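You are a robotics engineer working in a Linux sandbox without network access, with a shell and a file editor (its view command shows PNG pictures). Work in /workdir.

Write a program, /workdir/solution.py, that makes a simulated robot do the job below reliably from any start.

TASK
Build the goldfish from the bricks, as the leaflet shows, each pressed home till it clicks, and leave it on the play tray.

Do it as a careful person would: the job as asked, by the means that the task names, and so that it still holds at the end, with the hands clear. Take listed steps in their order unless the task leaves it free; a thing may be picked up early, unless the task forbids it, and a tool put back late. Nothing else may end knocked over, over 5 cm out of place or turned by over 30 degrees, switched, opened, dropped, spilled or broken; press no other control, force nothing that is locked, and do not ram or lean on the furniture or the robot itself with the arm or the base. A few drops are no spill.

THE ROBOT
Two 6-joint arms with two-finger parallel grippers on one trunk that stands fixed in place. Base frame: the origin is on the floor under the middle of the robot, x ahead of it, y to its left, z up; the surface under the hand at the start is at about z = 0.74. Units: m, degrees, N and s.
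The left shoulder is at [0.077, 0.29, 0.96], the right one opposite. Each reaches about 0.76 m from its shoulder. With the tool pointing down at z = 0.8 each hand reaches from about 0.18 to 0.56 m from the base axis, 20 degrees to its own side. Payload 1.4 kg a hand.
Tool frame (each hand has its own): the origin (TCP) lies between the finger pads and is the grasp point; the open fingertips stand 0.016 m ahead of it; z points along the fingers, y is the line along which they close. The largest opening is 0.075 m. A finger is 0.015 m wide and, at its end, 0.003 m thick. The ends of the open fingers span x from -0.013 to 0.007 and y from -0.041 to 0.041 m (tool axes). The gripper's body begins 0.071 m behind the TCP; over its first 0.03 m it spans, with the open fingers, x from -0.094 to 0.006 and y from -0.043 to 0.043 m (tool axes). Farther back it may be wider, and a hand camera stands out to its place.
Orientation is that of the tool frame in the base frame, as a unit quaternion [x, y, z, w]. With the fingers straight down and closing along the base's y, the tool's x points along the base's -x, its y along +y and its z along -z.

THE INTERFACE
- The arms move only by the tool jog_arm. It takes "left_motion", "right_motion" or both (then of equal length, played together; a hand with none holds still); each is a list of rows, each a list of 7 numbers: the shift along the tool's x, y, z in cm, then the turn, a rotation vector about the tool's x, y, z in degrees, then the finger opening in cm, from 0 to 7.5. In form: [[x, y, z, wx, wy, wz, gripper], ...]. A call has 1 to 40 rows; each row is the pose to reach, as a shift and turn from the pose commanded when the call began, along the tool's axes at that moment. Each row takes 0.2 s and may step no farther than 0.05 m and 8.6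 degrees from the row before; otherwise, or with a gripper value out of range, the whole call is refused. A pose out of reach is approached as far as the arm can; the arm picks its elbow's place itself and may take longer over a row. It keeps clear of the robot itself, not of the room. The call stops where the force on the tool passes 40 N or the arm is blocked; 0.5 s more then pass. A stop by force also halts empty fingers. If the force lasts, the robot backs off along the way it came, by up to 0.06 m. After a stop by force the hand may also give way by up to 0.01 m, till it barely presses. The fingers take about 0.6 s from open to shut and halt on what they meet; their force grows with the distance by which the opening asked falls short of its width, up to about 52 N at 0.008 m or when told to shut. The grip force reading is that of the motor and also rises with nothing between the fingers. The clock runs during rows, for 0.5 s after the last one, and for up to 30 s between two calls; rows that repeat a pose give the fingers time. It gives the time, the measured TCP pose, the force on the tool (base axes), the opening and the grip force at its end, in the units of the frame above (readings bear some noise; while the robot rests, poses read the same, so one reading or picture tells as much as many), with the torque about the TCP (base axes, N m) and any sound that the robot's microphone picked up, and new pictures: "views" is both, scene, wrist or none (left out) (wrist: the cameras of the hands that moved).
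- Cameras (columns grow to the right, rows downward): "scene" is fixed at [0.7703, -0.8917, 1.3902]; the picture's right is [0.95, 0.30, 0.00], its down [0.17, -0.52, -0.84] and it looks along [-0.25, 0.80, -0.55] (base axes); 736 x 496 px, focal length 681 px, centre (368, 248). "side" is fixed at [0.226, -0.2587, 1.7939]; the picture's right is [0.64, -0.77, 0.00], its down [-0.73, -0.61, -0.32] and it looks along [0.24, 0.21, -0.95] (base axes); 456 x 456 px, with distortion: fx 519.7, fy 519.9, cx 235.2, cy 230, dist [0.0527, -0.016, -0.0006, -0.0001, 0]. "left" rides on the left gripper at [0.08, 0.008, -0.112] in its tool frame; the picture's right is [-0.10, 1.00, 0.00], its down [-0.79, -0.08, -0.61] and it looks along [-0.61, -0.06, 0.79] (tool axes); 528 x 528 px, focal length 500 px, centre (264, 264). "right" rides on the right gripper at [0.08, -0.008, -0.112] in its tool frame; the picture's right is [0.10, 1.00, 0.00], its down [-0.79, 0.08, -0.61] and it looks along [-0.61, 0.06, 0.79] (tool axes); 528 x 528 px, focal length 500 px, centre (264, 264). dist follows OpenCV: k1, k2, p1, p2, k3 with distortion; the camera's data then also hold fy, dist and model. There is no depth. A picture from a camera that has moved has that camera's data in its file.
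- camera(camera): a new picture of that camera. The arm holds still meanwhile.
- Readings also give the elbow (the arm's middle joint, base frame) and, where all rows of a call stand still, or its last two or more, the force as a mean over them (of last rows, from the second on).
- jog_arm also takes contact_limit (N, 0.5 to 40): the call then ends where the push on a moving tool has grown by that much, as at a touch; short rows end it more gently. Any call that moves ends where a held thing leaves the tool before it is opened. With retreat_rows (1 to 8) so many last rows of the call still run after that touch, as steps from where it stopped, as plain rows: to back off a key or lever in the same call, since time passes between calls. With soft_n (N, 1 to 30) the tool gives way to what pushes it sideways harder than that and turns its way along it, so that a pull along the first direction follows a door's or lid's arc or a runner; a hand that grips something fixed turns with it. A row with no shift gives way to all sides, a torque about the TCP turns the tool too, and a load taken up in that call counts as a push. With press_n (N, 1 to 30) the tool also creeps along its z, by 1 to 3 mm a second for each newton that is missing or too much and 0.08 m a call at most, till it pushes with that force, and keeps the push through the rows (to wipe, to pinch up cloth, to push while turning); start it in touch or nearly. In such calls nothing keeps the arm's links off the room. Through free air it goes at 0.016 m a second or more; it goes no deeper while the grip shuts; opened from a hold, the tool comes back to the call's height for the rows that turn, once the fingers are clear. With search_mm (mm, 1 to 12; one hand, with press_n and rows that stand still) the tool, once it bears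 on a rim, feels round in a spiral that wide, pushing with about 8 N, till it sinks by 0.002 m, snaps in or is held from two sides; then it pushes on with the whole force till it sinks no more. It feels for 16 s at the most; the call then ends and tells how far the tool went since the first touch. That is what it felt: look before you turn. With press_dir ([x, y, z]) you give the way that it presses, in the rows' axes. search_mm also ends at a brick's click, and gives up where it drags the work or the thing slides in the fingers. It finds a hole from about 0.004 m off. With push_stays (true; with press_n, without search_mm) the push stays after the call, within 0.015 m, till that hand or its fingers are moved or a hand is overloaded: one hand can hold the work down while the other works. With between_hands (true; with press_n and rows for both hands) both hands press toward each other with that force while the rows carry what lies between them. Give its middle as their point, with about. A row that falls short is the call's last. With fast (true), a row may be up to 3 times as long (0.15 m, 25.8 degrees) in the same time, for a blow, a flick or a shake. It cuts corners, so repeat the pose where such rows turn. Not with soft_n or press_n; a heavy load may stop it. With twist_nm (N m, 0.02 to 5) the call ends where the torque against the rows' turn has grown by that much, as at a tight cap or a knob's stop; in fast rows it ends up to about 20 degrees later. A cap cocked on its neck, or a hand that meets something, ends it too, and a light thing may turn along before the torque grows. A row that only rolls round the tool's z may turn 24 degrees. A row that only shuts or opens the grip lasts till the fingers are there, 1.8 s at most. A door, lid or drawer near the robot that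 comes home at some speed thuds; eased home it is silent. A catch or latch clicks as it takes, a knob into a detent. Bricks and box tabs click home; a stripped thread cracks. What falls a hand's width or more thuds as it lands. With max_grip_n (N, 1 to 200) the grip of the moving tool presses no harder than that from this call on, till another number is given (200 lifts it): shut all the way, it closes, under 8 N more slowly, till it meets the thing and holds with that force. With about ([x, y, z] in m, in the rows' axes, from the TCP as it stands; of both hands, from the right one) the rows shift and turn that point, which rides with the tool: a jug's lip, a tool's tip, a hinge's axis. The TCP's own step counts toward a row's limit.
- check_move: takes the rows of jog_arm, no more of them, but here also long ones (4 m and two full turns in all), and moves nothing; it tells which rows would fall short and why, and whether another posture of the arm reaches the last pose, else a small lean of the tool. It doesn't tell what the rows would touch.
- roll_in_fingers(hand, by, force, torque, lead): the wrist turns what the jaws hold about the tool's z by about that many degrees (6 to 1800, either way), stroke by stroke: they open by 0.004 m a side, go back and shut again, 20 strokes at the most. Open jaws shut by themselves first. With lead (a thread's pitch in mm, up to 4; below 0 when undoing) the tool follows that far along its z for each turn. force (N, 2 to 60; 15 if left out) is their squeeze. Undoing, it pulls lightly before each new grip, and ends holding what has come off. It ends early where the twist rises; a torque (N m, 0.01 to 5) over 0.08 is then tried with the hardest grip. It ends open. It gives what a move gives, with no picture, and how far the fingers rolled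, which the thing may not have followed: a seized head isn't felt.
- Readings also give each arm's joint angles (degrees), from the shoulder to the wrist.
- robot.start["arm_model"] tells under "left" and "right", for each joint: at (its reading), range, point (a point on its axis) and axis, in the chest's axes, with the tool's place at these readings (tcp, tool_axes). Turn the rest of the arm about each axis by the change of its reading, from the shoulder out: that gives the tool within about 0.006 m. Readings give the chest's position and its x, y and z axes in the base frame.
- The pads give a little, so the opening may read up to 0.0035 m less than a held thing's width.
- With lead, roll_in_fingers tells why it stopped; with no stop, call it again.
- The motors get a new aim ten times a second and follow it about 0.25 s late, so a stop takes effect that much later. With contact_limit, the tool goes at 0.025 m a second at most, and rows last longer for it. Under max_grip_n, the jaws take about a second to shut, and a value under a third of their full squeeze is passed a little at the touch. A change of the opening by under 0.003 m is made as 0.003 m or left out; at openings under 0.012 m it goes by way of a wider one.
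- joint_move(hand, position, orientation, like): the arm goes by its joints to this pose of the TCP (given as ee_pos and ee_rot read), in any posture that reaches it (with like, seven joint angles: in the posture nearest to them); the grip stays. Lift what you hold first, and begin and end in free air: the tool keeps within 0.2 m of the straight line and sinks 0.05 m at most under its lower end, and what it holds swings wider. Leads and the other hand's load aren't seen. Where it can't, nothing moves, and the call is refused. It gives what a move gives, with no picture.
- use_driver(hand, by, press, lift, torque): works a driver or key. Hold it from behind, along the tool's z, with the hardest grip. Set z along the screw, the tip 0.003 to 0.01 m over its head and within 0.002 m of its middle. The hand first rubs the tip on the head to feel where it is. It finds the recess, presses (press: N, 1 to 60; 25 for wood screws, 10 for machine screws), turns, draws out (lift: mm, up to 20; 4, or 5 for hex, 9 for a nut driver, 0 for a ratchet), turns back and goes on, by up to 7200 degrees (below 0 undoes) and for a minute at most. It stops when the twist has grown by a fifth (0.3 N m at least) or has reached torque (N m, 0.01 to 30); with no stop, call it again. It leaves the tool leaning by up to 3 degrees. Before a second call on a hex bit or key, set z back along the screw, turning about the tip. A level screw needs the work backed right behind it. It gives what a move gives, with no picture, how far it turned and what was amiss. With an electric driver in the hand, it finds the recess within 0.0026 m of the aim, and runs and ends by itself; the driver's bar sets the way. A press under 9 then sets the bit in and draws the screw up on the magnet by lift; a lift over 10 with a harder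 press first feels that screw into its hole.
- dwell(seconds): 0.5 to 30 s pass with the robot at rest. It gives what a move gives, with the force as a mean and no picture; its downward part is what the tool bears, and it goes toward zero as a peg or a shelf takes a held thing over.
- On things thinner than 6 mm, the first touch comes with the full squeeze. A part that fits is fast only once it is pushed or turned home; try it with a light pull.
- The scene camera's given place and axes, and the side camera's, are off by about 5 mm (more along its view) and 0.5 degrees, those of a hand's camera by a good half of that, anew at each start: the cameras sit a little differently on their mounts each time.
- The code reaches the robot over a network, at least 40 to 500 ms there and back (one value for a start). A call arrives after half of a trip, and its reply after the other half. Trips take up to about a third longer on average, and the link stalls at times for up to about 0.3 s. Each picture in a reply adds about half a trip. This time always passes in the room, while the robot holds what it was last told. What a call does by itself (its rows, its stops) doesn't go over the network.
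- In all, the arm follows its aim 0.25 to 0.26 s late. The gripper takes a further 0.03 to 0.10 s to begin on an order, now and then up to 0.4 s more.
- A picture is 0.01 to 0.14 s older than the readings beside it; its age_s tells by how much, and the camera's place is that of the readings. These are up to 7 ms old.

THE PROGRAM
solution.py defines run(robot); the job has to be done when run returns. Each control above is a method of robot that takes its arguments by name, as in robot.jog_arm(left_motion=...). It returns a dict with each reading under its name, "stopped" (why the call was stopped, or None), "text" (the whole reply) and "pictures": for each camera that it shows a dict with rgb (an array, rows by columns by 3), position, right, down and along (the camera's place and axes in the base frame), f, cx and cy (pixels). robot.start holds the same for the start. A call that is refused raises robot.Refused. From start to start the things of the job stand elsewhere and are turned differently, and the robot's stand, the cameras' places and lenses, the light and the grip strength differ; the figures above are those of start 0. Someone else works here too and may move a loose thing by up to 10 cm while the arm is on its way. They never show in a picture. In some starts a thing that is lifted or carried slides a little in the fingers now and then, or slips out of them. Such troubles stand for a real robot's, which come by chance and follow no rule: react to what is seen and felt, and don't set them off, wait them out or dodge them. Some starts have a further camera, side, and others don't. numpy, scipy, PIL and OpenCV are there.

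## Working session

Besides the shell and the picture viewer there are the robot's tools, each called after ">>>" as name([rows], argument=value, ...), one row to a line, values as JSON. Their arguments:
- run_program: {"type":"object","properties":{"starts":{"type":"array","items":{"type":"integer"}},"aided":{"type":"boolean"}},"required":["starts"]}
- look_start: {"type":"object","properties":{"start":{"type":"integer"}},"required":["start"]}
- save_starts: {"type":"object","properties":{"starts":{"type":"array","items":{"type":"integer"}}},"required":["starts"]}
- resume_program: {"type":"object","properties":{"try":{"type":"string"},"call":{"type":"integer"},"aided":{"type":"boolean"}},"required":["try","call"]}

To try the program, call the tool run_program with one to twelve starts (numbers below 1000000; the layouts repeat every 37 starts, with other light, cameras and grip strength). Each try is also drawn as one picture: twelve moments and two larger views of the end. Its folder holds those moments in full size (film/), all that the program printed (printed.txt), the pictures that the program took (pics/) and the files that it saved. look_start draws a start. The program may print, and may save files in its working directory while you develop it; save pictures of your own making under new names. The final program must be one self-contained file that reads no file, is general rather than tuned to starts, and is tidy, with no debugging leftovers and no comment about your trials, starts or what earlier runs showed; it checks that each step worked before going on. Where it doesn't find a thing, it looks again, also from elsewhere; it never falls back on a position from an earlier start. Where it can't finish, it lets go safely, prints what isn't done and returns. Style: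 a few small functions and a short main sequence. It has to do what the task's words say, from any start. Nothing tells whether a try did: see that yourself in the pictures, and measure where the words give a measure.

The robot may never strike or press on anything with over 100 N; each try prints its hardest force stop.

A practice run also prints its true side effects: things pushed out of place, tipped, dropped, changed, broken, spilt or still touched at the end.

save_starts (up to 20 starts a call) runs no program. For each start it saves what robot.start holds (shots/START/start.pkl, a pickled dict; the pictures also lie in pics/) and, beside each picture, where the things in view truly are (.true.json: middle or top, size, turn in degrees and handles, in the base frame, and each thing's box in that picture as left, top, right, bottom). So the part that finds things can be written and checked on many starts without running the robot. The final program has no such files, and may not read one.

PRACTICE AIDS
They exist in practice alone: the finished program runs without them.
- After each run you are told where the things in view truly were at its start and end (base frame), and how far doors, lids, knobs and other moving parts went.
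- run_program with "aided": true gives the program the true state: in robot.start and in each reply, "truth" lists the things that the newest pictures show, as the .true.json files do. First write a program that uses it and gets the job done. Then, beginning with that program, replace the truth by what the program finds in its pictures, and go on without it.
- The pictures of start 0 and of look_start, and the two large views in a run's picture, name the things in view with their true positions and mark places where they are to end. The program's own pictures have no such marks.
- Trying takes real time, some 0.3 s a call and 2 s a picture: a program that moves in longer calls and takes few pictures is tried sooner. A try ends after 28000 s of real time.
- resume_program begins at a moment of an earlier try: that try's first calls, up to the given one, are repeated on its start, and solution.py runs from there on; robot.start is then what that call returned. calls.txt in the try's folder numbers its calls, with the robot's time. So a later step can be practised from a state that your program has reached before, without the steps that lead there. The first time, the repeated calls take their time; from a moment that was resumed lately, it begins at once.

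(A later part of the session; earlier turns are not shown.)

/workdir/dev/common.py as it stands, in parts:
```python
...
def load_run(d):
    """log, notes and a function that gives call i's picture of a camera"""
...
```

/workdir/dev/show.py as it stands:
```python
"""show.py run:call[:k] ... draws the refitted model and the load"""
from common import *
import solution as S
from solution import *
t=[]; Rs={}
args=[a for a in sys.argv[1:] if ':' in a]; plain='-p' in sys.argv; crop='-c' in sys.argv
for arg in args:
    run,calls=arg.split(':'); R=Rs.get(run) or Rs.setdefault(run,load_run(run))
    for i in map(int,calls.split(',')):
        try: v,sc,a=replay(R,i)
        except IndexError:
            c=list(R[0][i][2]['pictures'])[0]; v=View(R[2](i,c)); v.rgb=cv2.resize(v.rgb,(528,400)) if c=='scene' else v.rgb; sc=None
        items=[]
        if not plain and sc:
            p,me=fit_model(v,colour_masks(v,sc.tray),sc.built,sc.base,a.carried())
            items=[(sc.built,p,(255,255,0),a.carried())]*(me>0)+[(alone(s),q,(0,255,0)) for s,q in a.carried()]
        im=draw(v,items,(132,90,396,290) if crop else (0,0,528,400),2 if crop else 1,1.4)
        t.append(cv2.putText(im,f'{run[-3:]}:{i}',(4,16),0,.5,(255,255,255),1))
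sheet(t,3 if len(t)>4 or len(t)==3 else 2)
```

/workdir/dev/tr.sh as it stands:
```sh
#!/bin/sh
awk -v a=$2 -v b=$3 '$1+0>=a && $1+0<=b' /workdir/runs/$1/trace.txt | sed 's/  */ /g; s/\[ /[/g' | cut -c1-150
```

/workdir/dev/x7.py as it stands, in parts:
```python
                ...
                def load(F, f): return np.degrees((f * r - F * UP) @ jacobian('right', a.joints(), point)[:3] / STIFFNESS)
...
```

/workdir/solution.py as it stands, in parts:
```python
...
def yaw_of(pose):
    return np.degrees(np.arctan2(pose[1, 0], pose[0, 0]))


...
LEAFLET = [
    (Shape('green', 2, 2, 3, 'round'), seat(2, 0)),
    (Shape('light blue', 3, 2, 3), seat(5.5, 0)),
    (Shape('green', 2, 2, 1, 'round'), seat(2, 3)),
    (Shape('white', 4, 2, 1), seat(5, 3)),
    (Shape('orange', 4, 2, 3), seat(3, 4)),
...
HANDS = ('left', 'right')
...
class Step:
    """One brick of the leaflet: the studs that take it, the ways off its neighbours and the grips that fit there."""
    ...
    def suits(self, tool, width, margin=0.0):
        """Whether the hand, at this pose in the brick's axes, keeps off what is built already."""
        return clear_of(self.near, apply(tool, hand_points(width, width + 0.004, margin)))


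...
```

```bash
cd /workdir && dev/tr.sh 018_start449 117 153 | grep -v ' see \|line_up' | head -50; cat dev/common.py; cat dev/ed.py; cat dev/e45.py; cat dev/mkset.py
```

```text
117 TROUBLE in fetch the white 2x4 plate can't be brought to its seat
117 RECOVER
120 find_model [512.9 46. 747.8 102. 0.4] 0.61
120 level right [1.21 2.53 -3.28] [0.66 -6.6 -9.1 ] [512.6 45.2 744. 102. 0. ]
124 straddled [-0.84 -0.44 -1.37 -0.41 -0.26 0.18]
128 plate [488.4 40.6 743. 72.4 0.4]
128 STEP 4 white 2x4 plate
128 take white 2x4 plate right yaw -270 tilt 23 tip [0. 0. 3.54] at [613.2 -236.1 744. -90. 0. ]
132 straddled [-0.98 -0.34 -0.14 -0.63 0.25 0.17]
134 load [1.18 0.3 0.92 -0.56 -0.05 0.04] 0.52
134 held [0.08 -1.22 0.03 -0.44 -0.47 -0.01] 0.52 0.0624
134 put_down [613.4 -234.2 744. -137.6 0. ]
135 load [0.06 -0.09 -0. -0.21 -0.03 -0.07] 0.57
138 take white 2x4 plate right yaw 0 tilt 23 tip [8. 0. 3.54] at [613.5 -234.5 744. 42.6 0. ]
141 straddled [-0.3 -1.82 -1.47 -0.75 0.34 0.44]
143 load [1.04 -3.87 6.72 0.03 0.04 -0.35] 0.55
143 held [-0.05 -0.12 -0.1 -0.7 0.03 -0.25] 0.55 0.0304
144 find_model [490.8 46.9 741.9 73.2 1.3] 0.66
144 level right [0.92 3.78 -3.29] [0.66 -6.6 -6.86] [489.9 45.8 744. 73.2 0. ]
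144 finish [-9.35 -3.29 17.6 16.78 -0.85 2.66] d -0.26 m 0.57 0.66 F -1.3
145 come_ne [4.17 0.54 12.46 12.42 0.22 0.13] d -0.26 m 0.57 0.67 F 1.0
145 attempt aim 0.0 0.0 away [0.82 0.57 -0. ] side 1 q [38. 63. 49. 46. 14. -37.]
147 draw_in [1.3 0.13 4.56 4.49 0.2 0.21] d -0.26 m 0.56 0.67 F 5.0
148 draw_in [1.43 0.32 4.46 4.37 0.2 0.32] d 0.14 m 0.56 0.66 F 4.1
149 draw_in [-0.13 -0.13 3.33 3.26 -0.16 0.25] d 0.54 m 0.56 0.66 F 3.5
150 heard: click
150 press_h [-0.1 -0.1 -0.07 -0.14 -0.1 0.25] d 0.54 m 0.56 0.65 F 21.0
153 DONE 4 unclicked 0 merit 0.65 clock 450.7 real 850
153 STEP 5 orange 2x4 brick
153 take orange 2x4 brick right yaw 0 tilt 16 tip [0. 0. 8.65] at [548.5 -248.8 744. -78.7 0. ]
import sys; sys.path.insert(0,'/workdir/dev')
import pickle, json, glob, os, time, cv2, numpy as np
np.set_printoptions(precision=2, suppress=True, linewidth=190)
NAMES={'blue base plate':'blue 6x10 plate','light blue two-by-three brick':'light blue 2x3 brick','green round brick':'green 2x2 round brick','white two-by-four building plate':'white 2x4 plate','green round plate':'green 2x2 round plate','orange two-by-four brick':'orange 2x4 brick','orange two-by-three brick':'orange 2x3 brick','yellow two-by-four building plate':'yellow 2x4 plate','orange two-by-three building plate':'orange 2x3 plate','orange two-by-four building plate':'orange 2x4 plate','orange two-by-two brick':'orange 2x2 brick','orange two-by-two sloped brick':'orange 2x2 sloped brick','red two-by-two sloped brick':'red 2x2 sloped brick','white one-by-two brick':'white 1x2 brick','black round brick':'black 1x1 round brick'}
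def start(s): return pickle.load(open(f'/workdir/shots/{s}/start.pkl','rb'))
def truth(s):
    T={}
    for f in glob.glob(f'/workdir/shots/{s}/pics/*.true.json'):
        for t in json.load(open(f))['things']: T[NAMES.get(t['name'],t['name'])]=t
    return T
SHOTS=sorted(int(d) for d in os.listdir('/workdir/shots'))
def sheet(tiles,n,path='/workdir/dev/v.png'):
    tiles=list(tiles); tiles+=[tiles[0]*0]*(-len(tiles)%n)
    cv2.imwrite(path,np.vstack([np.hstack(tiles[i:i+n]) for i in range(0,len(tiles),n)])[...,::-1])
def load_run(d):
    """log, notes and a function that gives call i's picture of a camera"""
    d=glob.glob(f'/workdir/runs/{d}')[0]
    log,notes=pickle.load(open(d+'/log.pkl','rb')); index={}
    for f in sorted(glob.glob(d+'/pics/*.json')):
        j=json.load(open(f))
        if 'position' in j: index[(f.split('_')[-1][:-5],tuple(j['position']),j.get('age_s'))]=f[:-5]+'.png'
    def pic(i,c):
        p=dict(log[i][2]['pictures'][c]); p['rgb']=cv2.imread(index[(c,tuple(p['position']),p.get('age_s'))])[...,::-1]; return p
    return log,notes,pic
def replay(d,i):
    """view, scene and load (shape, world pose) as they were when call i's picture was first looked at"""
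    import solution as S
    log,notes,pic=load_run(d) if isinstance(d,str) else d
    st=[n for n in notes if n[0]==i and n[1]=='view'][0][2]; h=st['hand']; A=st['arms'][h]
    class R: start=log[i][2]
    arms=[S.Arm(R,x) for x in S.HANDS]
    for a in arms: B=st['arms'][a.hand]; a.error,a.mount,a.offset=B['error'],B['mount'],B.get('offset',a.offset)
    a=arms[S.HANDS.index(h)]; a.reply={**log[i][2],'pictures':{h:pic(i,h)}}
    sc=S.Scene(arms,st['tray'],st['base']); sc.loose=[S.Brick(S.LEAFLET[k][0],p,s) for k,p,s in st['loose']]; sc.merit=st.get('merit',.6)
    sc.built=S.alone(S.BASE)+(S.LEAFLET[:st['built']-1] if isinstance(st['built'],int) else [(S.LEAFLET[k][0],p) for k,p in st['built']])
    a.load=A['load'] and S.Brick(S.LEAFLET[A['load'][0]][0],*A['load'][1:])
    return a.view(),sc,a
def draw(v,items,box=None,k=2,gain=1):
    """items: (parts, pose, colour[, others])"""
    import solution as S
    x0,y0,x1,y1=box or (0,0,528,400)
    im=cv2.resize(np.uint8(255*(v.rgb[y0:y1,x0:x1]/255)**(1/gain)),None,fx=k,fy=k,interpolation=cv2.INTER_CUBIC)
    for parts,pose,col,*o in items:
        e=S.visible_edges(v,parts,pose,*o)
        for p in ((v.show(S.apply(pose,e[:,:3]))-(x0,y0)+.5)*k-.5).round().astype(int):
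            if 0<=p[0]<im.shape[1] and 0<=p[1]<im.shape[0]: im[p[1],p[0]]=col
    return im
def sub(path, old, new):
    path='/workdir/'+path; s=open(path).read(); assert s.count(old)==1,(path,old,s.count(old)); open(path,'w').write(s.replace(old,new))
def cut(path, a, b, new):
    path='/workdir/'+path; s=open(path).read(); i=s.index(a); j=s.index(b,i) if b else len(s); open(path,'w').write(s[:i]+new+s[j:])
from common import *
from solution import *
import solution as S
V=pickle.load(open('views.pkl','rb')); rng=np.random.default_rng(1)
def cast(view,parts,guess,others,keep=5,st=.0053,zs=(-.004,0,.004),yaws=(-2,0,2),reach=24):
    edges=visible_edges(view,parts,guess,others)
    starts=[slide(view,edges,guess@flat(*c),reach) for c in product((-st,0,st),(-st,0,st),zs,yaws)]
    return max((fit(view,parts,s,LOOSE,others,6) for s,_ in sorted(starts,key=merit_of)[-keep:]),key=merit_of)[0]
def cast2(view,parts,guess,others):
    p=cast(view,parts,guess,others,3,.008,yaws=(0,))
    return cast(view,parts,p,others,3,.003,(-.003,0,.003),(-1.5,0,1.5),12)
M={'plain':lambda v,p,g,o:g,'cast':cast,'wide':lambda v,p,g,o:cast(v,p,g,o,8,.0107,reach=30),'two':cast2}
res={k:[] for k in M}; T={k:0 for k in M}; last=None
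for d,i,kind,n,true,merit in V[int(sys.argv[1])::5]:
    if d!=last: R=load_run(d); last=d
    v,sc,a=replay(R,i); m=colour_masks(v,sc.tray); c=a.tool()[:3,3]
    g=frame(pos=c+rng.normal(0,1,3)*(.007,.007,.003))@twist(np.r_[0,0,0,rng.normal(0,.025,3)])@frame(pos=-c)@true
    for k,f in M.items():
        t=time.time(); s=f(v,sc.built,g,a.carried()); p,me=fit_model(v,m,sc.built,s,a.carried()); T[k]+=time.time()-t
        res[k].append(1 if norm((p-true)[:3,3])<.003 else 2 if me>.93*merit else 0)
for k in M: r=np.array(res[k]); print(k,'ok',(r==1).sum(),'alias',(r==2).sum(),'bad',(r==0).sum(),'t %.2f'%(T[k]/len(r)))
"""collects, for each seated brick, hover views and the true pose of the brick in the camera (from the click frame)"""
from common import *
import solution as S
from solution import *
data=[]
for d in sorted(glob.glob('/workdir/runs/'+sys.argv[1]+'*')):
    run=d.split('/')[-1]; R=load_run(run); L=[l.split() for l in open(d+'/trace.txt') if len(l.split())>1]
    for k,w in enumerate(L):
        if w[1]!='DONE' or (run.endswith('375')): continue
        j=max(j for j in range(k) if L[j][1]=='held'); seq=[(int(x[0]),x[1]) for x in L[j:k] if x[1] in('held','__init_','come_ne','line_up','draw_in','press_h')]
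        if seq[-1][1]!='press_h': continue
        v,sc,a=replay(R,seq[-1][0]); n=len(sc.built)-1; sh,place=LEAFLET[n]; b=a.carried()[0][1]
        b=fit(v,alone(sh),b,HELD,reach=10)[0]
        guess=frame(sc.base[:3,:3],(b@inv(place))[:3,3]); guess=frame(pos=(b-guess@place)[:3,3])@guess
        base,m=fit(v,sc.built,guess,LOOSE,[(sh,b)],10,(-1.5,0,1.5))
        base,m=fit(v,sc.built,base,LOOSE,[(sh,b)])
        true=inv(v.pose)@base@place
        hov=[i for i,t in seq if t in('come_ne','line_up')]
        frames=[]
        for i in (seq[0][0],seq[1][0],hov[-1],seq[-1][0]):
            v,sc2,a=replay(R,i); frames.append((i,dict(a.reply['pictures'][a.hand]),a.mount,a.width(),inv(v.pose)@a.carried()[0][1],inv(v.pose)@sc2.base))
        data.append((run,n,true,m,frames))
pickle.dump(data,open('/tmp/set.pkl','wb')); print(len(data))
```

```bash
cd /workdir/dev && cat > e46.py <<'E'
from common import *
from solution import *
for d in sorted(glob.glob('/workdir/runs/'+sys.argv[1]+'*')):
    log,notes=pickle.load(open(d+'/log.pkl','rb')); L=[l.split() for l in open(d+'/trace.txt') if len(l.split())>1]
    steps=[(int(w[0]),w[2]) for w in L if w[1]=='STEP']; tag={}
    for w in L:
        if w[0].isdigit() and w[1] not in('heard:','load'): tag.setdefault(int(w[0]),w[1])
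    for i,(name,kw,r,*_) in enumerate(log):
        h=[l for l in r.get('text','').split('\n') if l.startswith('heard')]
        if h and 'pop' in h[0]:
            hand='left' if 'left_motion' in kw else 'right'; st=[s for c,s in steps if c<i][-1]
            nxt=[(j-i,[l[7:] for l in log[j][2]['text'].split('\n') if l.startswith('heard')][0],tag.get(j,'')) for j in range(max(i-6,1),min(i+40,len(log))) if j!=i and 'heard' in log[j][2]['text']][:3]
            print(d[-12:],i,'step',st,tag.get(i,'?'),h[0][7:],'open',round(kw[hand+'_motion'][-1][-1],1),np.array(r[hand+'_ft_force']),nxt)
E
python e46.py 01[678]
```

```text
016_start370 354 step 14 ['heard: pop open 0.0 [-6.9  4.9  0. ] [(12, 'click', "['heard:"), (25, 'click', "['heard:")]
016_start371 138 step 6 ['heard: click, pop open 0.0 [ 0.4  1.  16.5] [(15, 'click', "['heard:"), (19, 'click', "['heard:")]
016_start371 418 step 13 ['heard: click, pop open 0.0 [-4.4  2.5 11.5] [(23, 'click', "['heard:")]
016_start371 502 step 15 ['heard: pop open 0.0 [ 3.2 -0.8 -0.5] [(-5, 'click', "['heard:")]
016_start373 303 step 13 ['heard: pop open 0.0 [-2.4  2.2 25.4] [(-2, 'click', "['heard:"), (1, 'click', "['heard:"), (6, 'pop', "['heard:")]
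016_start373 309 step 13 ['heard: pop open 0.0 [-0.4 -0.1  3.4] [(-6, 'pop', "['heard:"), (-5, 'click', "['heard:"), (4, 'click', "['heard:")]
016_start390 358 step 14 ['heard: pop open 0.0 [ 0.7 -0.2 11.9] [(14, 'click', "['heard:"), (33, 'click', "['heard:")]
017_start408 80 step 3 draw_in pop open 0.0 [-1.6  0.9  4.2] [(1, 'click, click', 'press_h'), (28, 'click', 'press_h')]
017_start408 342 step 13 ? pop open 4.5 [-3.6  0.1 -0.3] [(-2, 'click', 'press_h'), (6, 'click', ''), (34, 'click', 'press_h')]
017_start409 279 step 12 press_h pop open 0.0 [ 1.1  2.4 26.9] [(-2, 'click', 'find_model'), (5, 'click, pop, click', 'find_model')]
017_start409 284 step 12 find_model click, pop, click open 0.0 [-3.7 -2.2 31.1] [(-5, 'pop', 'press_h')]
017_start413 355 step 10 ? click, pop open 0.5 [ 1.6 -1.5  8.6] [(1, 'click', ''), (23, 'click', 'press_h')]
017_start413 404 step 12 ? click, pop open 0.0 [-3.8  1.6  1.5] [(8, 'click', ''), (30, 'click', '')]
017_start425 324 step 14 press_h click, pop open 0.0 [ 1.2 -0.7 12.5] [(8, 'click', '')]
018_start448 324 step 12 find_model pop, click open 0.0 [-2.8  1.5 16.5] []
018_start448 473 step 15 ? pop open 1.3 [-1.4  0.3  0.1] [(-6, 'click', 'press_h'), (15, 'click', 'draw_in'), (17, 'click', 'press_h')]
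018_start450 541 step 15 draw_in pop open 0.0 [-4.3 -1.4  4.4] [(3, 'click', 'press_h')]
018_start457 243 step 10 ? click, pop open 0.0 [2.8 0.  0.9] [(7, 'click', ''), (21, 'click', 'press_h')]
018_start457 291 step 12 press_h pop open 0.0 [ 1.9  1.6 18.5] [(2, 'click', ''), (12, 'pop', 'TROUBLE')]
018_start457 303 step 12 TROUBLE pop open 0.5 [0.3 0.8 1.1] []
018_start462 386 step 14 ? pop open 1.3 [-0.5  0.7  0.4] [(-2, 'click', 'press_h'), (6, 'click', '')]
018_start464 262 step 12 ? pop open 0.0 [0.1 0.6 1.1] [(8, 'click', 'press_h'), (35, 'click', '')]
018_start464 383 step 15 press_h pop open 0.0 [ 0.1  0.3 13.7] [(3, 'click', 'back_of')]
018_start464 430 step 15 press_h pop open 0.0 [ 1.5 -1.6 15.9] [(8, 'click', ''), (22, 'click', '')]
018_start468 353 step 16 ? pop, pop open 0.0 [ 4.4 -1.2  0.4] [(34, 'click, click', ''), (39, 'click', '')]
018_start475 326 step 13 press_h click, pop open 0.0 [-3.   0.7 11.5] [(8, 'click', ''), (36, 'click', 'press_h')]
018_start475 416 step 15 press_h click, pop open 0.0 [ 3.1 -1.1 13.2] [(3, 'pop', ''), (7, 'click', ''), (12, 'click', '')]
018_start475 419 step 15 ? pop open 1.3 [ 3.9 -1.9  3.2] [(-3, 'click, pop', 'press_h'), (4, 'click', ''), (9, 'click', '')]
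018_start479 296 step 14 ? pop open 1.3 [ 0.7 -0.7  0. ] [(-2, 'click', 'press_h'), (5, 'click', ''), (11, 'pop', '')]
018_start479 307 step 15 ? pop open 2.2 [-1.   1.4  0.6] [(-6, 'click', ''), (15, 'click', 'press_h'), (38, 'click', '')]
018_start480 167 step 6 press_h click, pop open 0.0 [-5.3 -2.2 17.4] [(1, 'click', 'press_h')]
```

```bash
cd /workdir && for x in "018_start464 256 272" "018_start468 349 360" "017_start413 398 406" "018_start457 238 245" "018_start479 292 309" "018_start448 464 475"; do echo "== $x"; dev/tr.sh $x | grep -v 'stops so'| cut -c1-125; done
```

```text
== 018_start464 256 272
258 see red 2x2 sloped brick [0.27 -0.15 0.24 -0.27 0. 1.25] 0.57
258 take red 2x2 sloped brick right yaw 0 tilt 2 tip [0. 0. 7.21] at [396.5 -171.4 744. 44.7 0. ]
260 see red 2x2 sloped brick [3.51 7.72 -2.77 0.03 -0.39 1.2 ] 0.55
261 see red 2x2 sloped brick [0.02 0.27 0.36 -0.01 0.22 0.21] 0.52
261 straddled [0.43 -0.73 -0.82 0.18 0.3 0.14]
262 heard: pop
263 load [0.84 -1.84 0.33 0.92 -0.16 -0.27] 0.58
263 held [0.79 0.16 -2.87 1.21 -0.25 -0.47] 0.58 0.0306
264 find_model [478.7 -65. 742.5 63.9 0.3] 0.56
264 level right [2.07 -2.36 -3.44] [-3.78 0.45 -1.44] [479.3 -64.8 744. 63.9 0. ]
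264 finish [-11.6 -3.9 38.93 38.78 10.19 0.79] d -0.99 m 0.56 0.56 F -0.2
265 load [-1.72 -0.34 2.28 -0.24 0.43 -0.29] 0.52
265 come_ne [-5.68 -1.44 14.25 14.1 -0.07 0.77] d -0.99 m 0.51 0.57 F 1.3
265 attempt aim 0.0 0.0 away [-0.81 -0.59 -0. ] side -1 q [28. 48. 68. 64. -2. -39.]
266 line_up [-3.77 -0.93 14.24 14.16 -0.16 0.39] d -0.99 m 0.51 0.56 F -0.3
267 line_up [-3.8 -0.26 14.14 14.1 -0.12 0.2 ] d -0.99 m 0.51 0.57 F -0.3
268 draw_in [-2.58 0.03 4.64 4.57 0.01 0.42] d -0.99 m 0.5 0.56 F 4.0
269 draw_in [-0.17 -0.22 3.76 3.72 0.05 0.29] d -0.65 m 0.51 0.56 F 1.0
270 heard: click
270 press_h [-0.26 -0.12 -0.05 -0.12 0.1 0.38] d -0.65 m 0.51 0.55 F 17.2
== 018_start468 349 360
349 DONE 15 unclicked 0 merit 0.63 clock 883.6 real 1561
349 STEP 16 red 2x3 sloped brick
349 take red 2x3 sloped brick left yaw 0 tilt 36 tip [0. 0. 10.53] at [593.5 83.8 744. -79.1 0. ]
351 see red 2x3 sloped brick [2.69 -5.88 -2.38 0.35 -0.43 0.27] 0.65
352 see red 2x3 sloped brick [-0.38 0.19 -0.05 0.01 0.93 0.47] 0.66
352 straddled [-1.37 -1.47 -0.37 0.75 -0.55 0.05]
353 heard: pop, pop
354 load [-0.69 -0.45 0.93 0.1 -0.46 -0.06] 0.68
354 held [-1.16 0.15 -1.05 0.48 0.21 0.26] 0.68 0.0307
354 put_down [446. 9. 744. -47.2 0. ]
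355 load [-0.26 0.1 0.48 0.07 -0.79 0.34] 0.67
358 see red 2x3 sloped brick [1.2 0.01 0.11 0.64 -0.02 -0.66] 0.66
358 take red 2x3 sloped brick right yaw -180 tilt 2 tip [0. 0. 7.21] at [447.2 7.9 744. -48. 0. ]
360 see red 2x3 sloped brick [-1.74 -1.01 0.3 0.26 -1.24 -0.26] 0.66
== 017_start413 398 406
398 line_up [-5.21 0.04 10.71 10.39 -0.12 1.52] d -0.16 m 0.6 0.6 F -0.8
399 line_up [-5.87 0.01 7.28 6.94 -0.04 1.6 ] d -0.16 m 0.61 0.59 F -0.7
400 line_up [-3.39 0. 7.62 7.32 -0.03 1.63] d -0.16 m 0.61 0.6 F 0.2
401 draw_in [0.09 -0.1 3.19 2.95 -0.44 1.71] d -0.16 m 0.61 0.61 F 3.4
402 press_h [0.17 -0.11 0.1 0. -0.06 0.69] d -0.16 m 0.62 0.6 F 18.2
403 press_h [0.18 -0.11 -0.07 -0.09 -0.06 0.11] d -0.16 m 0.63 0.6 F 23.1
404 heard: click, pop
== 018_start457 238 245
238 draw_in [-2. -0.07 4.16 3.99 -0.04 0.82] d -1.05 m 0.46 0.59 F 6.1
239 draw_in [-1.92 -0.1 4.23 4.05 0.11 0.86] d -1.06 m 0.46 0.6 F 2.9
240 draw_in [0.25 -0.05 2.9 2.83 0.47 0.42] d -1.06 m 0.46 0.6 F 3.0
241 press_h [-0.37 0.26 0.14 0.01 -0.09 0.63] d -1.06 m 0.45 0.59 F 18.5
242 press_h [-0.34 0.27 -0.06 -0.16 -0.22 0.57] d -1.06 m 0.45 0.59 F 20.9
243 heard: click, pop
== 018_start479 292 309
292 draw_in [-2.49 0.1 3.99 4. -1.24 1.3 ] d 0.01 m 0.64 0.67 F 2.6
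293 draw_in [-0.5 0.1 1.96 1.96 -1.32 1.32] d 0.02 m 0.65 0.66 F 2.2
294 heard: click
294 press_h [-0.6 0.21 -0.17 -0.17 -1.14 0.79] d 0.02 m 0.64 0.66 F 14.0
296 heard: pop
300 straddled [-4.17 -1.1 -3.93 0.39 0.85 0.43]
301 heard: click
303 tamped black 1x1 round brick True unclicked 0
303 DONE 14 unclicked 0 merit 0.64 clock 829.1 real 1536
303 STEP 15 black 1x1 round brick
303 take black 1x1 round brick left yaw -180 tilt 2 tip [0. 0. 19.61] at [444.4 187.1 744. 150. 0. ]
304 see black 1x1 round brick [-6.22 2.45 -4.59 0.34 -0.39 -3.08] 0.7
305 see black 1x1 round brick [-0.15 3.47 -0.66 0.07 -0.12 1.69] 0.68
305 straddled [-0.59 1.3 2.34 -0.04 -0.24 1.62]
307 heard: pop
== 018_start448 464 475
464 draw_in [-1.86 -0.41 3.94 3.95 0.01 1. ] d -4.34 m 0.61 0.57 F 4.8
465 draw_in [-0.67 -0.23 3.45 3.45 0.04 1.29] d -4.41 m 0.61 0.57 F 1.0
466 press_h [-0.76 0.06 0. 0. -0.29 0.94] d -4.41 m 0.61 0.58 F 12.1
467 heard: click
467 press_h [-0.79 0.52 -0.11 -0.11 -0.76 0.82] d -4.41 m 0.6 0.57 F 16.8
470 DONE 14 unclicked 1 merit 0.53 clock 1339.4 real 2396
470 STEP 15 black 1x1 round brick
470 take black 1x1 round brick left yaw -180 tilt 2 tip [0. 0. 19.61] at [406.5 227.8 744. -180. 0. ]
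471 see black 1x1 round brick [1.04 14.5 -4.94 -0.04 -0.46 -3.42] 0.6
472 see black 1x1 round brick [1.18 1.47 1.86 0.02 -0.4 -5.21] 0.58
472 straddled [-1.09 1.18 3.74 -0.06 -0.67 -5.45]
473 heard: pop
```

```bash
cd /workdir/dev && python - <<'E'
from common import *
from solution import *
for run,i in (('018_start464',262),('018_start468',353),('018_start479',307),('018_start448',473)):
    log,notes,pic=load_run(run)
    st=[n for n in notes if n[0]<=i and n[2]][-1][2]
    st2=[n for n in notes if n[0]<=i+12 and n[2]][-1][2]
    print(run,i,'base',st['base'][:3,3]*1000,round(yaw_of(st['base'])),'later',st2['base'][:3,3]*1000,round(yaw_of(st2['base'])))
    for j in (i-1,i,i+1):
        r=log[j][2]; print('  ',j,r['clock'],[ (h,r[h+'_ee_pos'],r[h+'_ft_force'],r[h+'_grip_width']) for h in HANDS], [l for l in r['text'].split('\n') if l.startswith('heard')])
E
python show.py 018_start468:351,352,354 018_start464:261,263,264
```

```text
018_start464 262 base [459.64 -68.83 743.93] 74 later [479.19 -67.12 745.05] 64
   261 657.0 [('left', [0.2035, 0.4762, 0.9658], [2.7, 1.5, 0.9], 0.0447), ('right', [0.3969, -0.165, 0.7682], [0.2, -0.2, 1.6], 0.0455)] []
   262 658.5 [('left', [0.2035, 0.4762, 0.9658], [1.4, 1.9, 0.6], 0.0447), ('right', [0.3981, -0.1654, 0.7706], [0.1, 0.6, 1.1], 0.0306)] ['heard: pop']
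   263 659.7 [('left', [0.2035, 0.4762, 0.9658], [1.5, 1.2, 0.3], 0.0447), ('right', [0.3983, -0.1662, 0.7985], [-0.1, -0.4, -1.4], 0.0306)] []
018_start468 353 base [ 468.7  -128.02  744.44] -77 later [ 468.7  -128.02  744.44] -77
   352 898.5 [('left', [0.584, 0.0877, 0.7699], [-0.8, 1.1, 0.7], 0.0448), ('right', [0.2089, -0.4758, 0.9592], [2.1, -2.5, 0.3], 0.0132)] []
   353 900.2 [('left', [0.5849, 0.0886, 0.7707], [4.4, -1.2, 0.4], 0.0307), ('right', [0.2089, -0.4758, 0.9592], [2.4, -1.3, 0.6], 0.0132)] ['heard: pop, pop']
   354 901.4 [('left', [0.5803, 0.089, 0.7922], [-3.1, 1.0, -1.6], 0.0307), ('right', [0.2089, -0.4758, 0.9592], [2.6, -0.5, -0.2], 0.0132)] []
018_start479 307 base [470.46  -9.36 745.34] 90 later [471.11 -11.31 743.58] 90
   306 838.3 [('left', [0.4455, 0.1777, 0.7753], [-0.6, 0.4, 0.5], 0.015), ('right', [0.2104, -0.4733, 0.958], [1.1, -1.5, 0.6], 0.0447)] []
   307 839.8 [('left', [0.4454, 0.1782, 0.7751], [-1.0, 1.4, 0.6], 0.0219), ('right', [0.2104, -0.4733, 0.958], [1.6, -1.0, -0.2], 0.0447)] ['heard: pop']
   308 841.2 [('left', [0.4441, 0.1782, 0.7786], [0.5, 0.8, -2.5], 0.0219), ('right', [0.2104, -0.4733, 0.958], [1.5, -1.8, 0.3], 0.0447)] []
018_start448 473 base [440.73 -11.95 744.47] 92 later [445.64 -12.76 742.91] 92
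   472 1346.3 [('left', [0.4096, 0.2144, 0.7713], [-0.5, 0.1, 1.8], 0.0275), ('right', [0.2008, -0.4776, 0.9601], [1.1, -1.0, 1.0], 0.0356)] []
   473 1348.3 [('left', [0.41, 0.2148, 0.7714], [-1.4, 0.3, 0.1], 0.0147), ('right', [0.2008, -0.4776, 0.9601], [1.7, -1.0, 1.3], 0.0356)] ['heard: pop']
   474 1350.0 [('left', [0.41, 0.2148, 0.7715], [-0.8, 0.5, 0.0], 0.0218), ('right', [0.2008, -0.4776, 0.9601], [1.2, -1.1, 0.8], 0.0356)] []
```

View /workdir/dev/v.png

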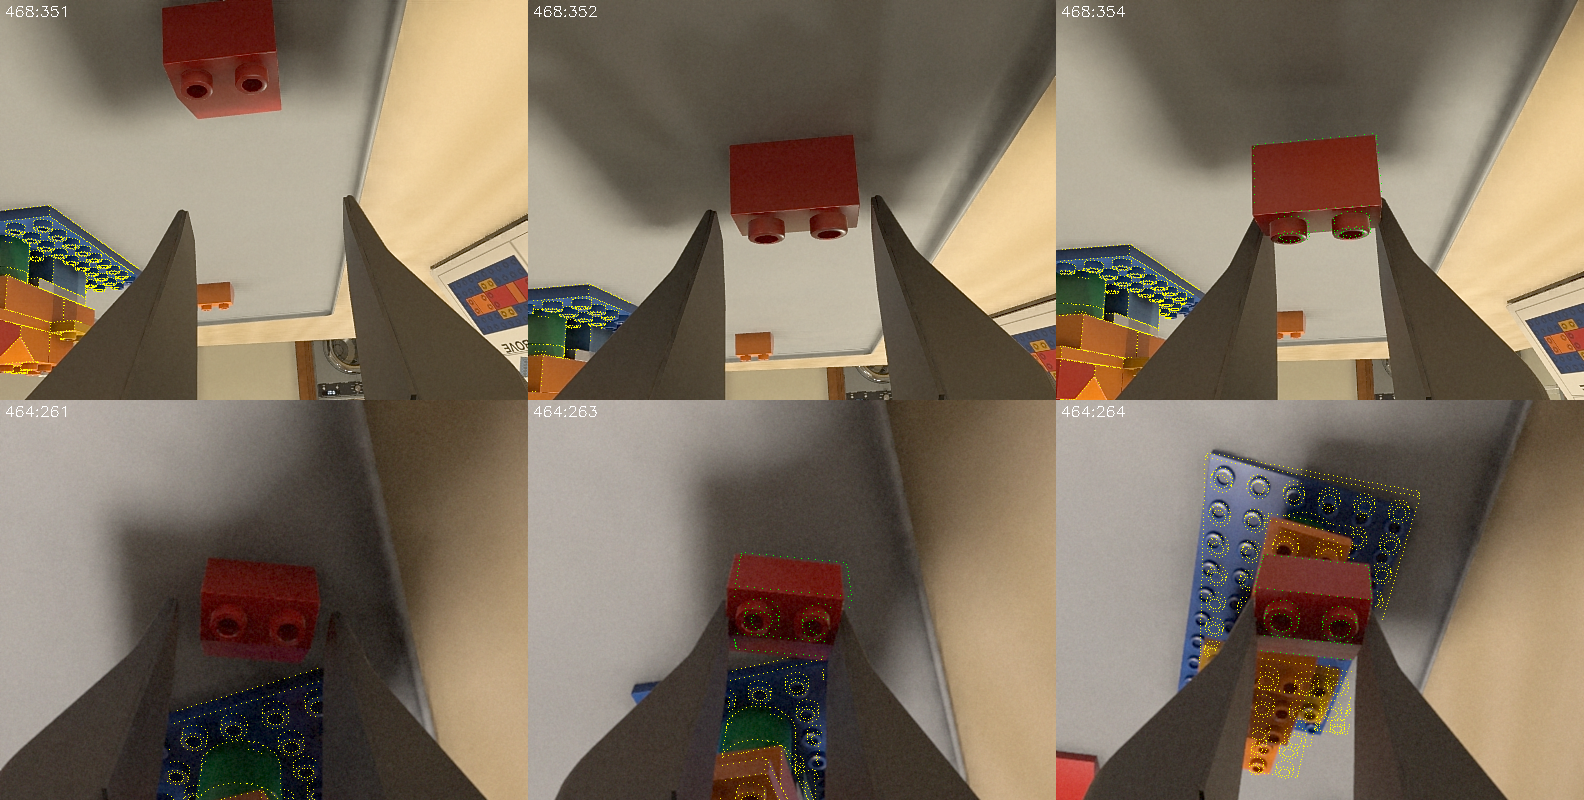

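```bash
cd /workdir && dev/tr.sh 018_start448 318 366 | grep -v 'stops so\|find_model\|noted'| cut -c1-125; dev/tr.sh 018_start448 536 570 | grep -v 'stops so\|find_model\|noted\|line_up'| cut -c1-125; cd dev; cat > e47.py <<'E'
from common import *
from solution import *
for d in sorted(glob.glob('/workdir/runs/'+sys.argv[1]+'*')):
    log,notes=pickle.load(open(d+'/log.pkl','rb')); L=[l.split() for l in open(d+'/trace.txt') if len(l.split())>1]
    for k,w in enumerate(L):
        if w[1]=='tamped' and 'True' in w:
            a=[int(x[0]) for x in L[:k] if x[1]=='straddled'][-1]; st=[x[2] for x in L[:k] if x[1]=='STEP'][-1]; out=[]
            for i in range(a+1,int(w[0])+1):
                kw,r=log[i][1:3]; hand='left' if 'left_motion' in kw else 'right'
                out.append(f"{r[hand+'_ft_force'][2]:.0f}"+''.join(l[6:] for l in r['text'].split('\n') if l.startswith('heard')))
            print(d[-3:],a,'step',st,' '.join(w[2:-3]),'|',', '.join(out))
E
python e47.py 01[78]
```

```text
318 line_up [8.7 -0.08 17.75 17.73 -0.13 0.26] d -3.64 m 0.56 0.48 F 0.5
319 line_up [1.82 -1.52 5.09 4.6 0.01 2.53] d -3.64 m 0.57 0.44 F 0.8
320 line_up [2.28 -0.44 4.86 4.41 -0.04 2.27] d -3.64 m 0.58 0.46 F 2.5
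321 line_up [7.15 -0.05 13.98 13.79 0.09 1.06] d -3.64 m 0.57 0.47 F -0.3
322 line_up [0.03 -0.34 5.87 5.34 0.01 2.7 ] d -3.64 m 0.57 0.44 F -0.9
323 draw_in [0.18 -0.45 4.85 4.22 0.02 3.19] d -3.64 m 0.57 0.44 F 6.7
324 heard: pop, click
324 TROUBLE in see_model the base plate isn't where it was
327 TROUBLE in see_model the base plate isn't where it was
327 RECOVER
331 level left [0.32 -1.55 2.84] [-4.04 -1.48 3.03] [444.1 -11.2 744. 92. 0. ]
331 plate [444.1 -11.2 744. 92. 0. ]
331 STEP 13 red 2x2 sloped brick
333 TROUBLE in see_model the base plate isn't where it was
333 RECOVER
342 level left [-0.74 -3.17 2.86] [-4.04 -1.48 5.04] [447.8 -6.1 744. 92. 0. ]
342 plate [447.8 -6.1 744. 92. 0. ]
342 STEP 13 red 2x2 sloped brick
344 straddled [-3.05 2. -4.82 -0.4 0.52 0.22]
351 tamped red 2x2 sloped brick True unclicked 1
353 straddled [-2.49 -0.36 -5.49 -0.89 -0.49 -0.11]
358 tamped orange 2x2 brick True unclicked 1
361 straddled [-0.42 -2.42 -2.17 -0.97 0.79 0.39]
366 tamped orange 2x2 sloped brick True unclicked 1
366 DONE 12 unclicked 1 merit 0.5 clock 1047.7 real 1895
366 STEP 13 white 1x2 brick
366 take white 1x2 brick left yaw -270 tilt 23 tip [0. 0. 13.34] at [409.4 266.8 744. -91.6 0. ]
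536 draw_in [0.09 0.43 3.47 3.2 0.21 1.5 ] d -0.5 m 0.43 0.55 F 0.6
537 press_h [-0.39 0.13 0.26 -0. 0.68 1.68] d -0.5 m 0.43 0.55 F 18.9
538 press_h [-0.35 0.24 0.24 -0.01 0.53 1.49] d -0.5 m 0.44 0.54 F 23.6
543 straddled [0.73 1.52 -6.46 0.61 -0.81 -0.36]
545 heard: click
547 tamped orange 2x2 sloped brick True unclicked 1
549 straddled [-0.43 0.33 -4.52 0.69 -0.69 -0.26]
554 tamped red 2x3 sloped brick True unclicked 1
554 tamped black 1x1 round brick False unclicked 1
554 tamped black 1x1 round brick False unclicked 1
554 tamped white 1x2 brick False unclicked 1
557 straddled [-3.26 0.2 -4.05 1.01 -1.15 0.04]
562 tamped red 2x2 sloped brick True unclicked 1
562 DONE 17 unclicked 1 merit 0.47 clock 1571.3 real 2826
t29 298 step 13 white 1x2 brick | 4, 6, 13 click, 0, -1
408 265 step 10 orange 2x2 sloped brick | 4 click, 0, -1
408 346 step 13 white 1x2 brick | 7, 9 click, 3, -1
408 473 step 15 black 1x1 round brick | 1, 7, 15, 24, 30, 2, -1
408 482 step 15 black 1x1 round brick | 5, 6, 12, 2, -1
408 490 step 15 white 1x2 brick | 3, 9, 13, 4, -1
408 545 step 17 orange 2x2 sloped brick | 2, 5, 13, 21, 30, 5, -1
408 555 step 17 red 2x3 sloped brick | 1, 8, 12, 3, -2
408 563 step 17 red 2x2 sloped brick | 4, 5, 10, -0, -1
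409 326 step 13 white 1x2 brick | 3 click, 2, -1
413 267 step 6 orange 2x3 brick | 4 click, 1, -1
413 353 step 10 orange 2x2 sloped brick | 5, 9 click, pop, 16 click, 3, -1
413 409 step 12 red 2x2 sloped brick | 4, 7, 16 click, -2, -0
413 433 step 13 white 1x2 brick | 5 click, 1, -2
413 522 step 15 black 1x1 round brick | 7, 7, 14, 22, 29 click, 5, -2
413 587 step 17 orange 2x2 sloped brick | 6, 8, 15, 23 click, 4, -1
415 179 step 10 orange 2x2 sloped brick | 7, 7, 13 click, 4, -1
425 110 step 4 white 2x4 plate | 4, 7, 15 click, 2, -2
425 293 step 13 white 1x2 brick | 8, 7, 13 click, 1, -2
425 331 step 14 black 1x1 round brick | 5 click, 2, -1
431 259 step 12 red 2x2 sloped brick | 4 click, 2, -2
431 419 step 16 red 2x3 sloped brick | 8, 7 click, 1, -0
446 421 step 17 orange 2x2 sloped brick | 4, 7 click, 0, -0
448 243 step 10 orange 2x2 sloped brick | 4 click, 3, -1
448 344 step 13 red 2x2 sloped brick | 2, 5, 14, 22, 31, 2, -0
448 353 step 13 orange 2x2 brick | 2, 5, 13, 0, -1
448 361 step 13 orange 2x2 sloped brick | 4, 6, 12, 3, -0
448 543 step 17 orange 2x2 sloped brick | 4, 6 click, 0, -2
448 549 step 17 red 2x3 sloped brick | 4, 5, 12, 1, -1
448 557 step 17 red 2x2 sloped brick | 2, 5, 11, 0, -1
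450 550 step 15 black 1x1 round brick | 7, 8, 14, 22, 31, 2, -2
450 559 step 15 black 1x1 round brick | 6, 6, 13, -0, -1
450 566 step 15 white 1x2 brick | 4, 5, 12, 1, -2
450 609 step 17 orange 2x2 sloped brick | 4 click, -1, -2
457 249 step 10 orange 2x2 sloped brick | 4 click, 2, -1
457 298 step 12 red 2x2 sloped brick | 7, 6, 15, 22, 1 pop, 1, -1
462 391 step 14 black 1x1 round brick | 8 click, 2, -1
464 226 step 10 orange 2x2 sloped brick | 5, 8, 13 click, 3, -1
464 276 step 12 red 2x2 sloped brick | 7, 8, 15, 24, 30, 5, -1
464 286 step 12 orange 2x2 brick | 5, 7, 12, -2, -0
464 294 step 12 orange 2x2 sloped brick | 6, 6, 12 click, 2, -1
464 436 step 15 black 1x1 round brick | 6, 9 click, 2, -1
464 443 step 15 black 1x1 round brick | 6, 7, 14, 3, -1
464 454 step 15 white 1x2 brick | 6, 3, -1
465 238 step 10 orange 2x2 sloped brick | 6, 7, 15 click, 0, -2
465 438 step 16 red 2x3 sloped brick | 8, 7, 16, 22 click, 1, -2
468 383 step 16 red 2x3 sloped brick | 8, 7, 15, 22 click, click, 3, -1
468 391 step 16 black 1x1 round brick | 5 click, 2, -2
475 333 step 13 white 1x2 brick | 8 click, 3, -1
475 422 step 15 black 1x1 round brick | 4 click, 3, -1
475 427 step 15 black 1x1 round brick | 3 click, 1, 1
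475 503 step 17 orange 2x2 sloped brick | 4, 8, 16, 22 click, 3, -1
479 258 step 12 red 2x2 sloped brick | 5, 1, -0
479 300 step 14 black 1x1 round brick | 4 click, 2, 0
479 327 step 15 black 1x1 round brick | 6, 6, 14, 22, 28, 6, 0
479 336 step 15 black 1x1 round brick | 6, 10, 13, 0, -1
479 344 step 15 white 1x2 brick | 3 click, 1, -1
480 44 step 1 green 2x2 round brick | 7 click, 2, -1
```

```bash
cd /workdir/dev && cat > e48.py <<'E'
import glob,sys,re,collections,numpy as np
res=collections.defaultdict(list)
for d in sorted(glob.glob('/workdir/runs/'+sys.argv[1]+'*')):
    cur=None
    for l in open(d+'/trace.txt'):
        w=l.split()
        if len(w)<2: continue
        if w[1]=='STEP': st=int(w[2])
        if w[1]=='take': i=w.index('yaw'); z=float(re.findall(r'tip \[.*?([-\d.]+) *\]',l)[0]); cur=dict(key=(st,int(w[i+1])%360,'stud' if z>19 else ''),tilt=int(w[i+3]),att=0,m=[],lm=[],run=d[-3:],bad='')
        if cur is None: continue
        if w[1]=='attempt': cur['att']+=1
        if w[1] in('draw_in','press_h'): i=w.index('m'); cur['m'].append(float(w[i+2])); cur['lm'].append(float(w[i+1]))
        if w[1]=='heard:' and 'pop' in l and cur['att']: cur['bad']+='p'
        if w[1]=='tamped' and 't' not in cur['bad']: cur['bad']+='t'
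        if w[1]=='TROUBLE': cur['bad']+='!'
        if w[1] in('DONE','TROUBLE'):
            if cur['att']: res[cur['key']].append(cur)
            cur=None
for k in sorted(res):
    r=res[k]; print(k,'n',len(r),'m %.2f %.2f'%(np.mean([np.mean(c['m']) for c in r if c['m']]),np.mean([np.mean(c['lm']) for c in r if c['m']])),' '.join(f"{c['tilt']}"+'*'*(c['att']-1)+c['bad'] for c in r))
E
python e48.py 01[78]
```

```text
(1, 0, '') n 1 m 0.69 0.57 9
(1, 30, '') n 2 m 0.65 0.58 9 2t
(1, 60, '') n 3 m 0.56 0.49 23 23 16
(1, 120, '') n 2 m 0.66 0.55 9 9
(1, 210, '') n 1 m 0.68 0.58 9
(1, 240, '') n 3 m 0.67 0.56 23 23 23
(1, 270, '') n 2 m 0.71 0.63 23 23
(1, 300, '') n 6 m 0.63 0.55 9 9 9 9 16 9
(1, 330, '') n 2 m 0.67 0.60 23 9*
(2, 0, '') n 6 m 0.64 0.61 9 9 2 2 2 2*
(2, 90, '') n 1 m 0.68 0.64 23
(2, 180, '') n 10 m 0.66 0.60 9 9 16 16* 16 2 16 16 9 9
(2, 270, '') n 4 m 0.62 0.57 16 23 16 16
(3, 0, '') n 6 m 0.60 0.53 9 9 23* 2 2 9
(3, 90, '') n 5 m 0.62 0.58 23 23 9 16 9
(3, 180, '') n 1 m 0.64 0.61 23*
(3, 270, '') n 9 m 0.65 0.58 9 16p 23 16 2 23 2 2 23
(4, 0, '') n 4 m 0.66 0.58 9 23! 9 23
(4, 180, '') n 19 m 0.67 0.55 9! 16 23 9*! 23 16******! 9****** 16* 2 9** 16* 16 23 23 23* 23 16* 9 16
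(5, 0, '') n 6 m 0.66 0.61 9 23 16 2 23 23
(5, 90, '') n 3 m 0.61 0.58 16 16 23
(5, 180, '') n 7 m 0.68 0.62 16 23 23 9 16 23 16
(5, 270, '') n 5 m 0.64 0.60 23 16 23 23 23
(6, 0, '') n 13 m 0.64 0.56 16 23* 9 9 2 2 23 9 9 2 2 23 16p
(6, 180, '') n 8 m 0.65 0.57 9 16 16t 16 23 9 9 16
(7, 90, '') n 11 m 0.63 0.58 16 23 23 16 23 9 9 9 9 9 23
(7, 270, '') n 9 m 0.62 0.57 9 23* 9 2 23 9 2 2 16
(8, 0, '') n 13 m 0.64 0.59 9 23 23 23 2 9 16** 2 2 2 23 23 9
(8, 180, '') n 7 m 0.61 0.59 16 23 23 -12! 23* 16 23
(9, 0, '') n 6 m 0.64 0.57 9 9 9 9 2 2
(9, 180, '') n 12 m 0.65 0.61 9 9 16 9 23 2 2 16 9 23 16 9
(10, 0, '') n 4 m 0.64 0.65 9*t 9 23 16
(10, 180, '') n 14 m 0.63 0.54 9 16 23pt 9t 16 23 23 2t 23 16pt 2t 2t 23 23
(11, 0, '') n 9 m 0.61 0.55 16 23* 2 2 9 2 2 2 16
(11, 180, '') n 9 m 0.58 0.59 23 16 23 16 9 9 23 23 23
(12, 0, '') n 9 m 0.61 0.58 23pt 9 23** 9 16* 16p! 2t 23 16
(12, 180, '') n 9 m 0.59 0.58 23 9 23pp! 9t 16 23**p! 23** 9 23t
(13, 90, '') n 8 m 0.62 0.58 23*t 23*t 23t 23 23* 23 23 23
(13, 270, '') n 9 m 0.61 0.61 -5pt -5 -5! -5 2** -12 -5 -5 -5pt
(14, 0, '') n 12 m 0.60 0.56 -5 -5 -12 -5 -5pt -5 -5 -5 -12 -5* -5 -12
(14, 180, '') n 2 m 0.62 0.57 23******! 23*********!
(14, 270, 'stud') n 1 m 0.61 0.61 2pt
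(14, 330, 'stud') n 3 m 0.63 0.62 2 2** 2pt
(15, 0, 'stud') n 3 m 0.58 0.50 2*****ppt 16**! -5ppt
(15, 90, 'stud') n 2 m 0.60 0.59 9*t 9
(15, 180, 'stud') n 6 m 0.63 0.58 2t 2 2 2 16pt 2t
(15, 270, 'stud') n 2 m 0.63 0.57 2 2
(16, 0, '') n 7 m 0.57 0.58 9 23** 9* 16* 9* 16 16*
(16, 180, '') n 5 m 0.61 0.51 23 2t 9*t 2*t -12
(17, 0, '') n 5 m 0.62 0.64 9t 9 9 2 -5*t
(17, 180, '') n 7 m 0.61 0.51 16 16t 9t 9t 9t 9 9
```

```bash
cd /workdir/dev && cat > e49.py <<'E'
from common import *
from solution import *
for d in sorted(glob.glob('/workdir/runs/'+sys.argv[1]+'*')):
    log,notes=pickle.load(open(d+'/log.pkl','rb')); L=[l.split() for l in open(d+'/trace.txt') if len(l.split())>1]
    for k,w in enumerate(L):
        if w[1] in('finish','__init_'):
            i=int(w[0]); st=[n for n in notes if n[0]==i+1 and n[1]=='view']
            if not st: continue
            st=st[0][2]; A=st['arms'][st['hand']]; n=len(st['built']); earlier=[(LEAFLET[a][0],p) for a,p in st['built']]
            cands=[LEAFLET[n]] if n not in(13,14) else [c for c in LEAFLET[13:15] if not any(np.allclose(c[1],p) for _,p in earlier)]
            width=log[i][2][st['hand']+'_grip_width']+.001; out=[]
            for c in cands:
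                step=Step(*c,earlier); out.append(max([m for m in np.arange(-4,3.1,.5) if step.suits(inv(A['load'][1]),width,m/1000)]+[-9]))
            seq=[]
            for x in L[k:]:
                if x[1] in('DONE','TROUBLE'): break
                seq.append({'attempt':'*','tamped':'t'}.get(x[1],''))
            if max(out)<1: print(d[-3:],i,'step',n+1,'w',round(width*1000),out,''.join(seq))
E
timeout 500 python e49.py 01[78] | sed 's/np.float64//g' | column -c 200
```

```text
bash: column: command not found
```

```bash
cd /workdir/dev && timeout 500 python e49.py 01[78] | sed 's/np.float64//g' | paste - - - 
```

```text
t29 316 step 14 w 9 [(-1.5), (-1.5)] *	408 100 step 4 w 31 [(0.5)] *	408 334 step 13 w 32 [(0.0)] *t
408 368 step 14 w 15 [(0.5), (0.5)] *	409 298 step 13 w 31 [(0.0)] **t	413 36 step 1 w 32 [(-0.5)] *
415 220 step 13 w 32 [(0.0)] *	448 406 step 13 w 32 [(0.5)] ***	450 329 step 14 w 15 [(-0.5), (-0.5)] **********
450 513 step 14 w 15 [(-1.0), (-0.5)] *	464 110 step 5 w 64 [(0.5)] *	465 294 step 13 w 32 [(0.5)] *
468 290 step 13 w 32 [(0.0)] *	468 339 step 15 w 9 [(0.0)] *	
```

```bash
cd /workdir && grep -h -i "reach\|short" runs/01[78]*/trace.txt | cut -c1-260 | sort | uniq -c | sort -rn | head; grep -l -i "reach" runs/01[78]*/trace.txt; dev/tr.sh 018_start480 171 212 | cut -c1-140 | head -50
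```

```text
      1 320     left hand out of reach, approached as far as the arm can: row 8 (row 8: the arm would meet the robot's body; short by 0.02 m and 1.0 degrees)
runs/017_start415/trace.txt
171 DONE 6 unclicked 0 merit 0.62 clock 453.5 real 829
171 STEP 7 yellow 2x4 plate
171 take yellow 2x4 plate right yaw -90 tilt 16 tip [0. 0. 2.85] at [531.8 -210.4 744. 91. 0. ]
172 see yellow 2x4 plate [-10.6 6.14 -7.81 1.16 1.01 -0.04] 0.63
173 see yellow 2x4 plate [1.41 -0.62 -0.04 0.2 -0.32 0.19] 0.61
173 straddled [1.59 -2.22 -1.58 -0.63 -1.78 0.39]
175 load [-1.7 -0.06 0.04 0.61 0.07 -0.17] 0.56
175 held [-0.01 -1.52 -1.34 2.39 0.79 0.03] 0.56 0.0626
179 level right [-0.27 -2.4 -4.16] [2.48 11.17 -2.14] [478.3 2.3 744. 92. 0. ]
180 find_model [490.2 -1.9 742. 91.1 0.5] 0.63
180 TROUBLE in look the base plate has moved
180 RECOVER
182 find_model [493.9 -2.4 739.2 90.8 0.5] 0.59
182 level right [-0.65 -2.73 -4.15] [2.48 11.17 2.98] [495. -3. 744. 90.8 0. ]
182 put_down [502.3 -137.7 744. -165. 0. ]
183 load [-0.04 -0.21 -0.04 -0.63 -0.1 0.19] 0.61
186 see yellow 2x4 plate [-0.4 2.34 0.87 -0.54 -0.22 -0.37] 0.61
186 plate [495. -3. 744. 90.8 0. ]
186 STEP 7 yellow 2x4 plate
186 take yellow 2x4 plate right yaw -90 tilt 23 tip [0. 0. 3.54] at [503.4 -141.4 744. 14.7 0. ]
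187 see yellow 2x4 plate [-7.7 -3.4 1.31 -0.48 2.65 0.14] 0.65
188 see yellow 2x4 plate [0.94 -1.59 -0.81 0.08 0. -0.23] 0.62
189 see yellow 2x4 plate [-0.09 -0.04 -0.14 -0.04 -0.05 0.08] 0.61
189 straddled [-0.9 -0.59 -1.48 -2.6 0.47 1.19]
191 load [-0.1 0.04 0.19 0.4 -0.02 0.06] 0.61
191 held [-0.25 0.14 -1.66 -0.16 2.78 0.14] 0.61 0.0626
192 find_model [484.4 3.5 748.4 91.7 0.9] 0.6
193 find_model [489.1 -14.8 748.6 -88.8 0.6] 0.59
195 TROUBLE in travel the right arm didn't get where it was sent
195 RECOVER
198 find_model [489.5 -15.1 741.3 91.1 0.9] 0.34
199 find_model [472.1 -6. 753. 91.1 1.8] 0.39
200 find_model [492.1 -19.2 743.9 90.9 2.4] 0.58
200 level right [0.41 -4.93 -4.17] [2.48 11.17 3.61] [494.2 -13.1 744. 90.9 0. ]
200 put_down [542. -181. 744. 165. 0.]
201 load [0.06 -0.47 -0.36 0.09 -0.01 -0.15] 0.62
204 see yellow 2x4 plate [-0.23 -1.71 0.82 -2.22 1.4 -0.07] 0.61
204 plate [494.2 -13.1 744. 90.9 0. ]
204 STEP 7 yellow 2x4 plate
204 take yellow 2x4 plate right yaw -90 tilt 23 tip [0. 0. 3.54] at [543.5 -180.2 744. 164.9 0. ]
205 see yellow 2x4 plate [-1.32 -0.72 1.54 -1.72 1.67 0.07] 0.61
206 see yellow 2x4 plate [0.72 1.21 -1.26 -0.36 -0.19 -0.01] 0.59
207 see yellow 2x4 plate [-0.68 0.19 -0.21 -0.01 -0. -0.12] 0.6
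207 straddled [-0.32 1.69 -0.97 -1.2 1.88 0.66]
209 load [2.17 -0.04 0.19 0.47 -0.01 0.12] 0.59
209 held [-0.1 -0.8 -0.71 -1.4 1.16 0.13] 0.59 0.0626
210 find_model [456.2 -60.7 740.5 11.8 0.9] 0.17
210 TROUBLE in see_model the base plate isn't where it was
210 RECOVER
212 find_model [496.4 -10.1 742.8 90.8 0.7] 0.6
```

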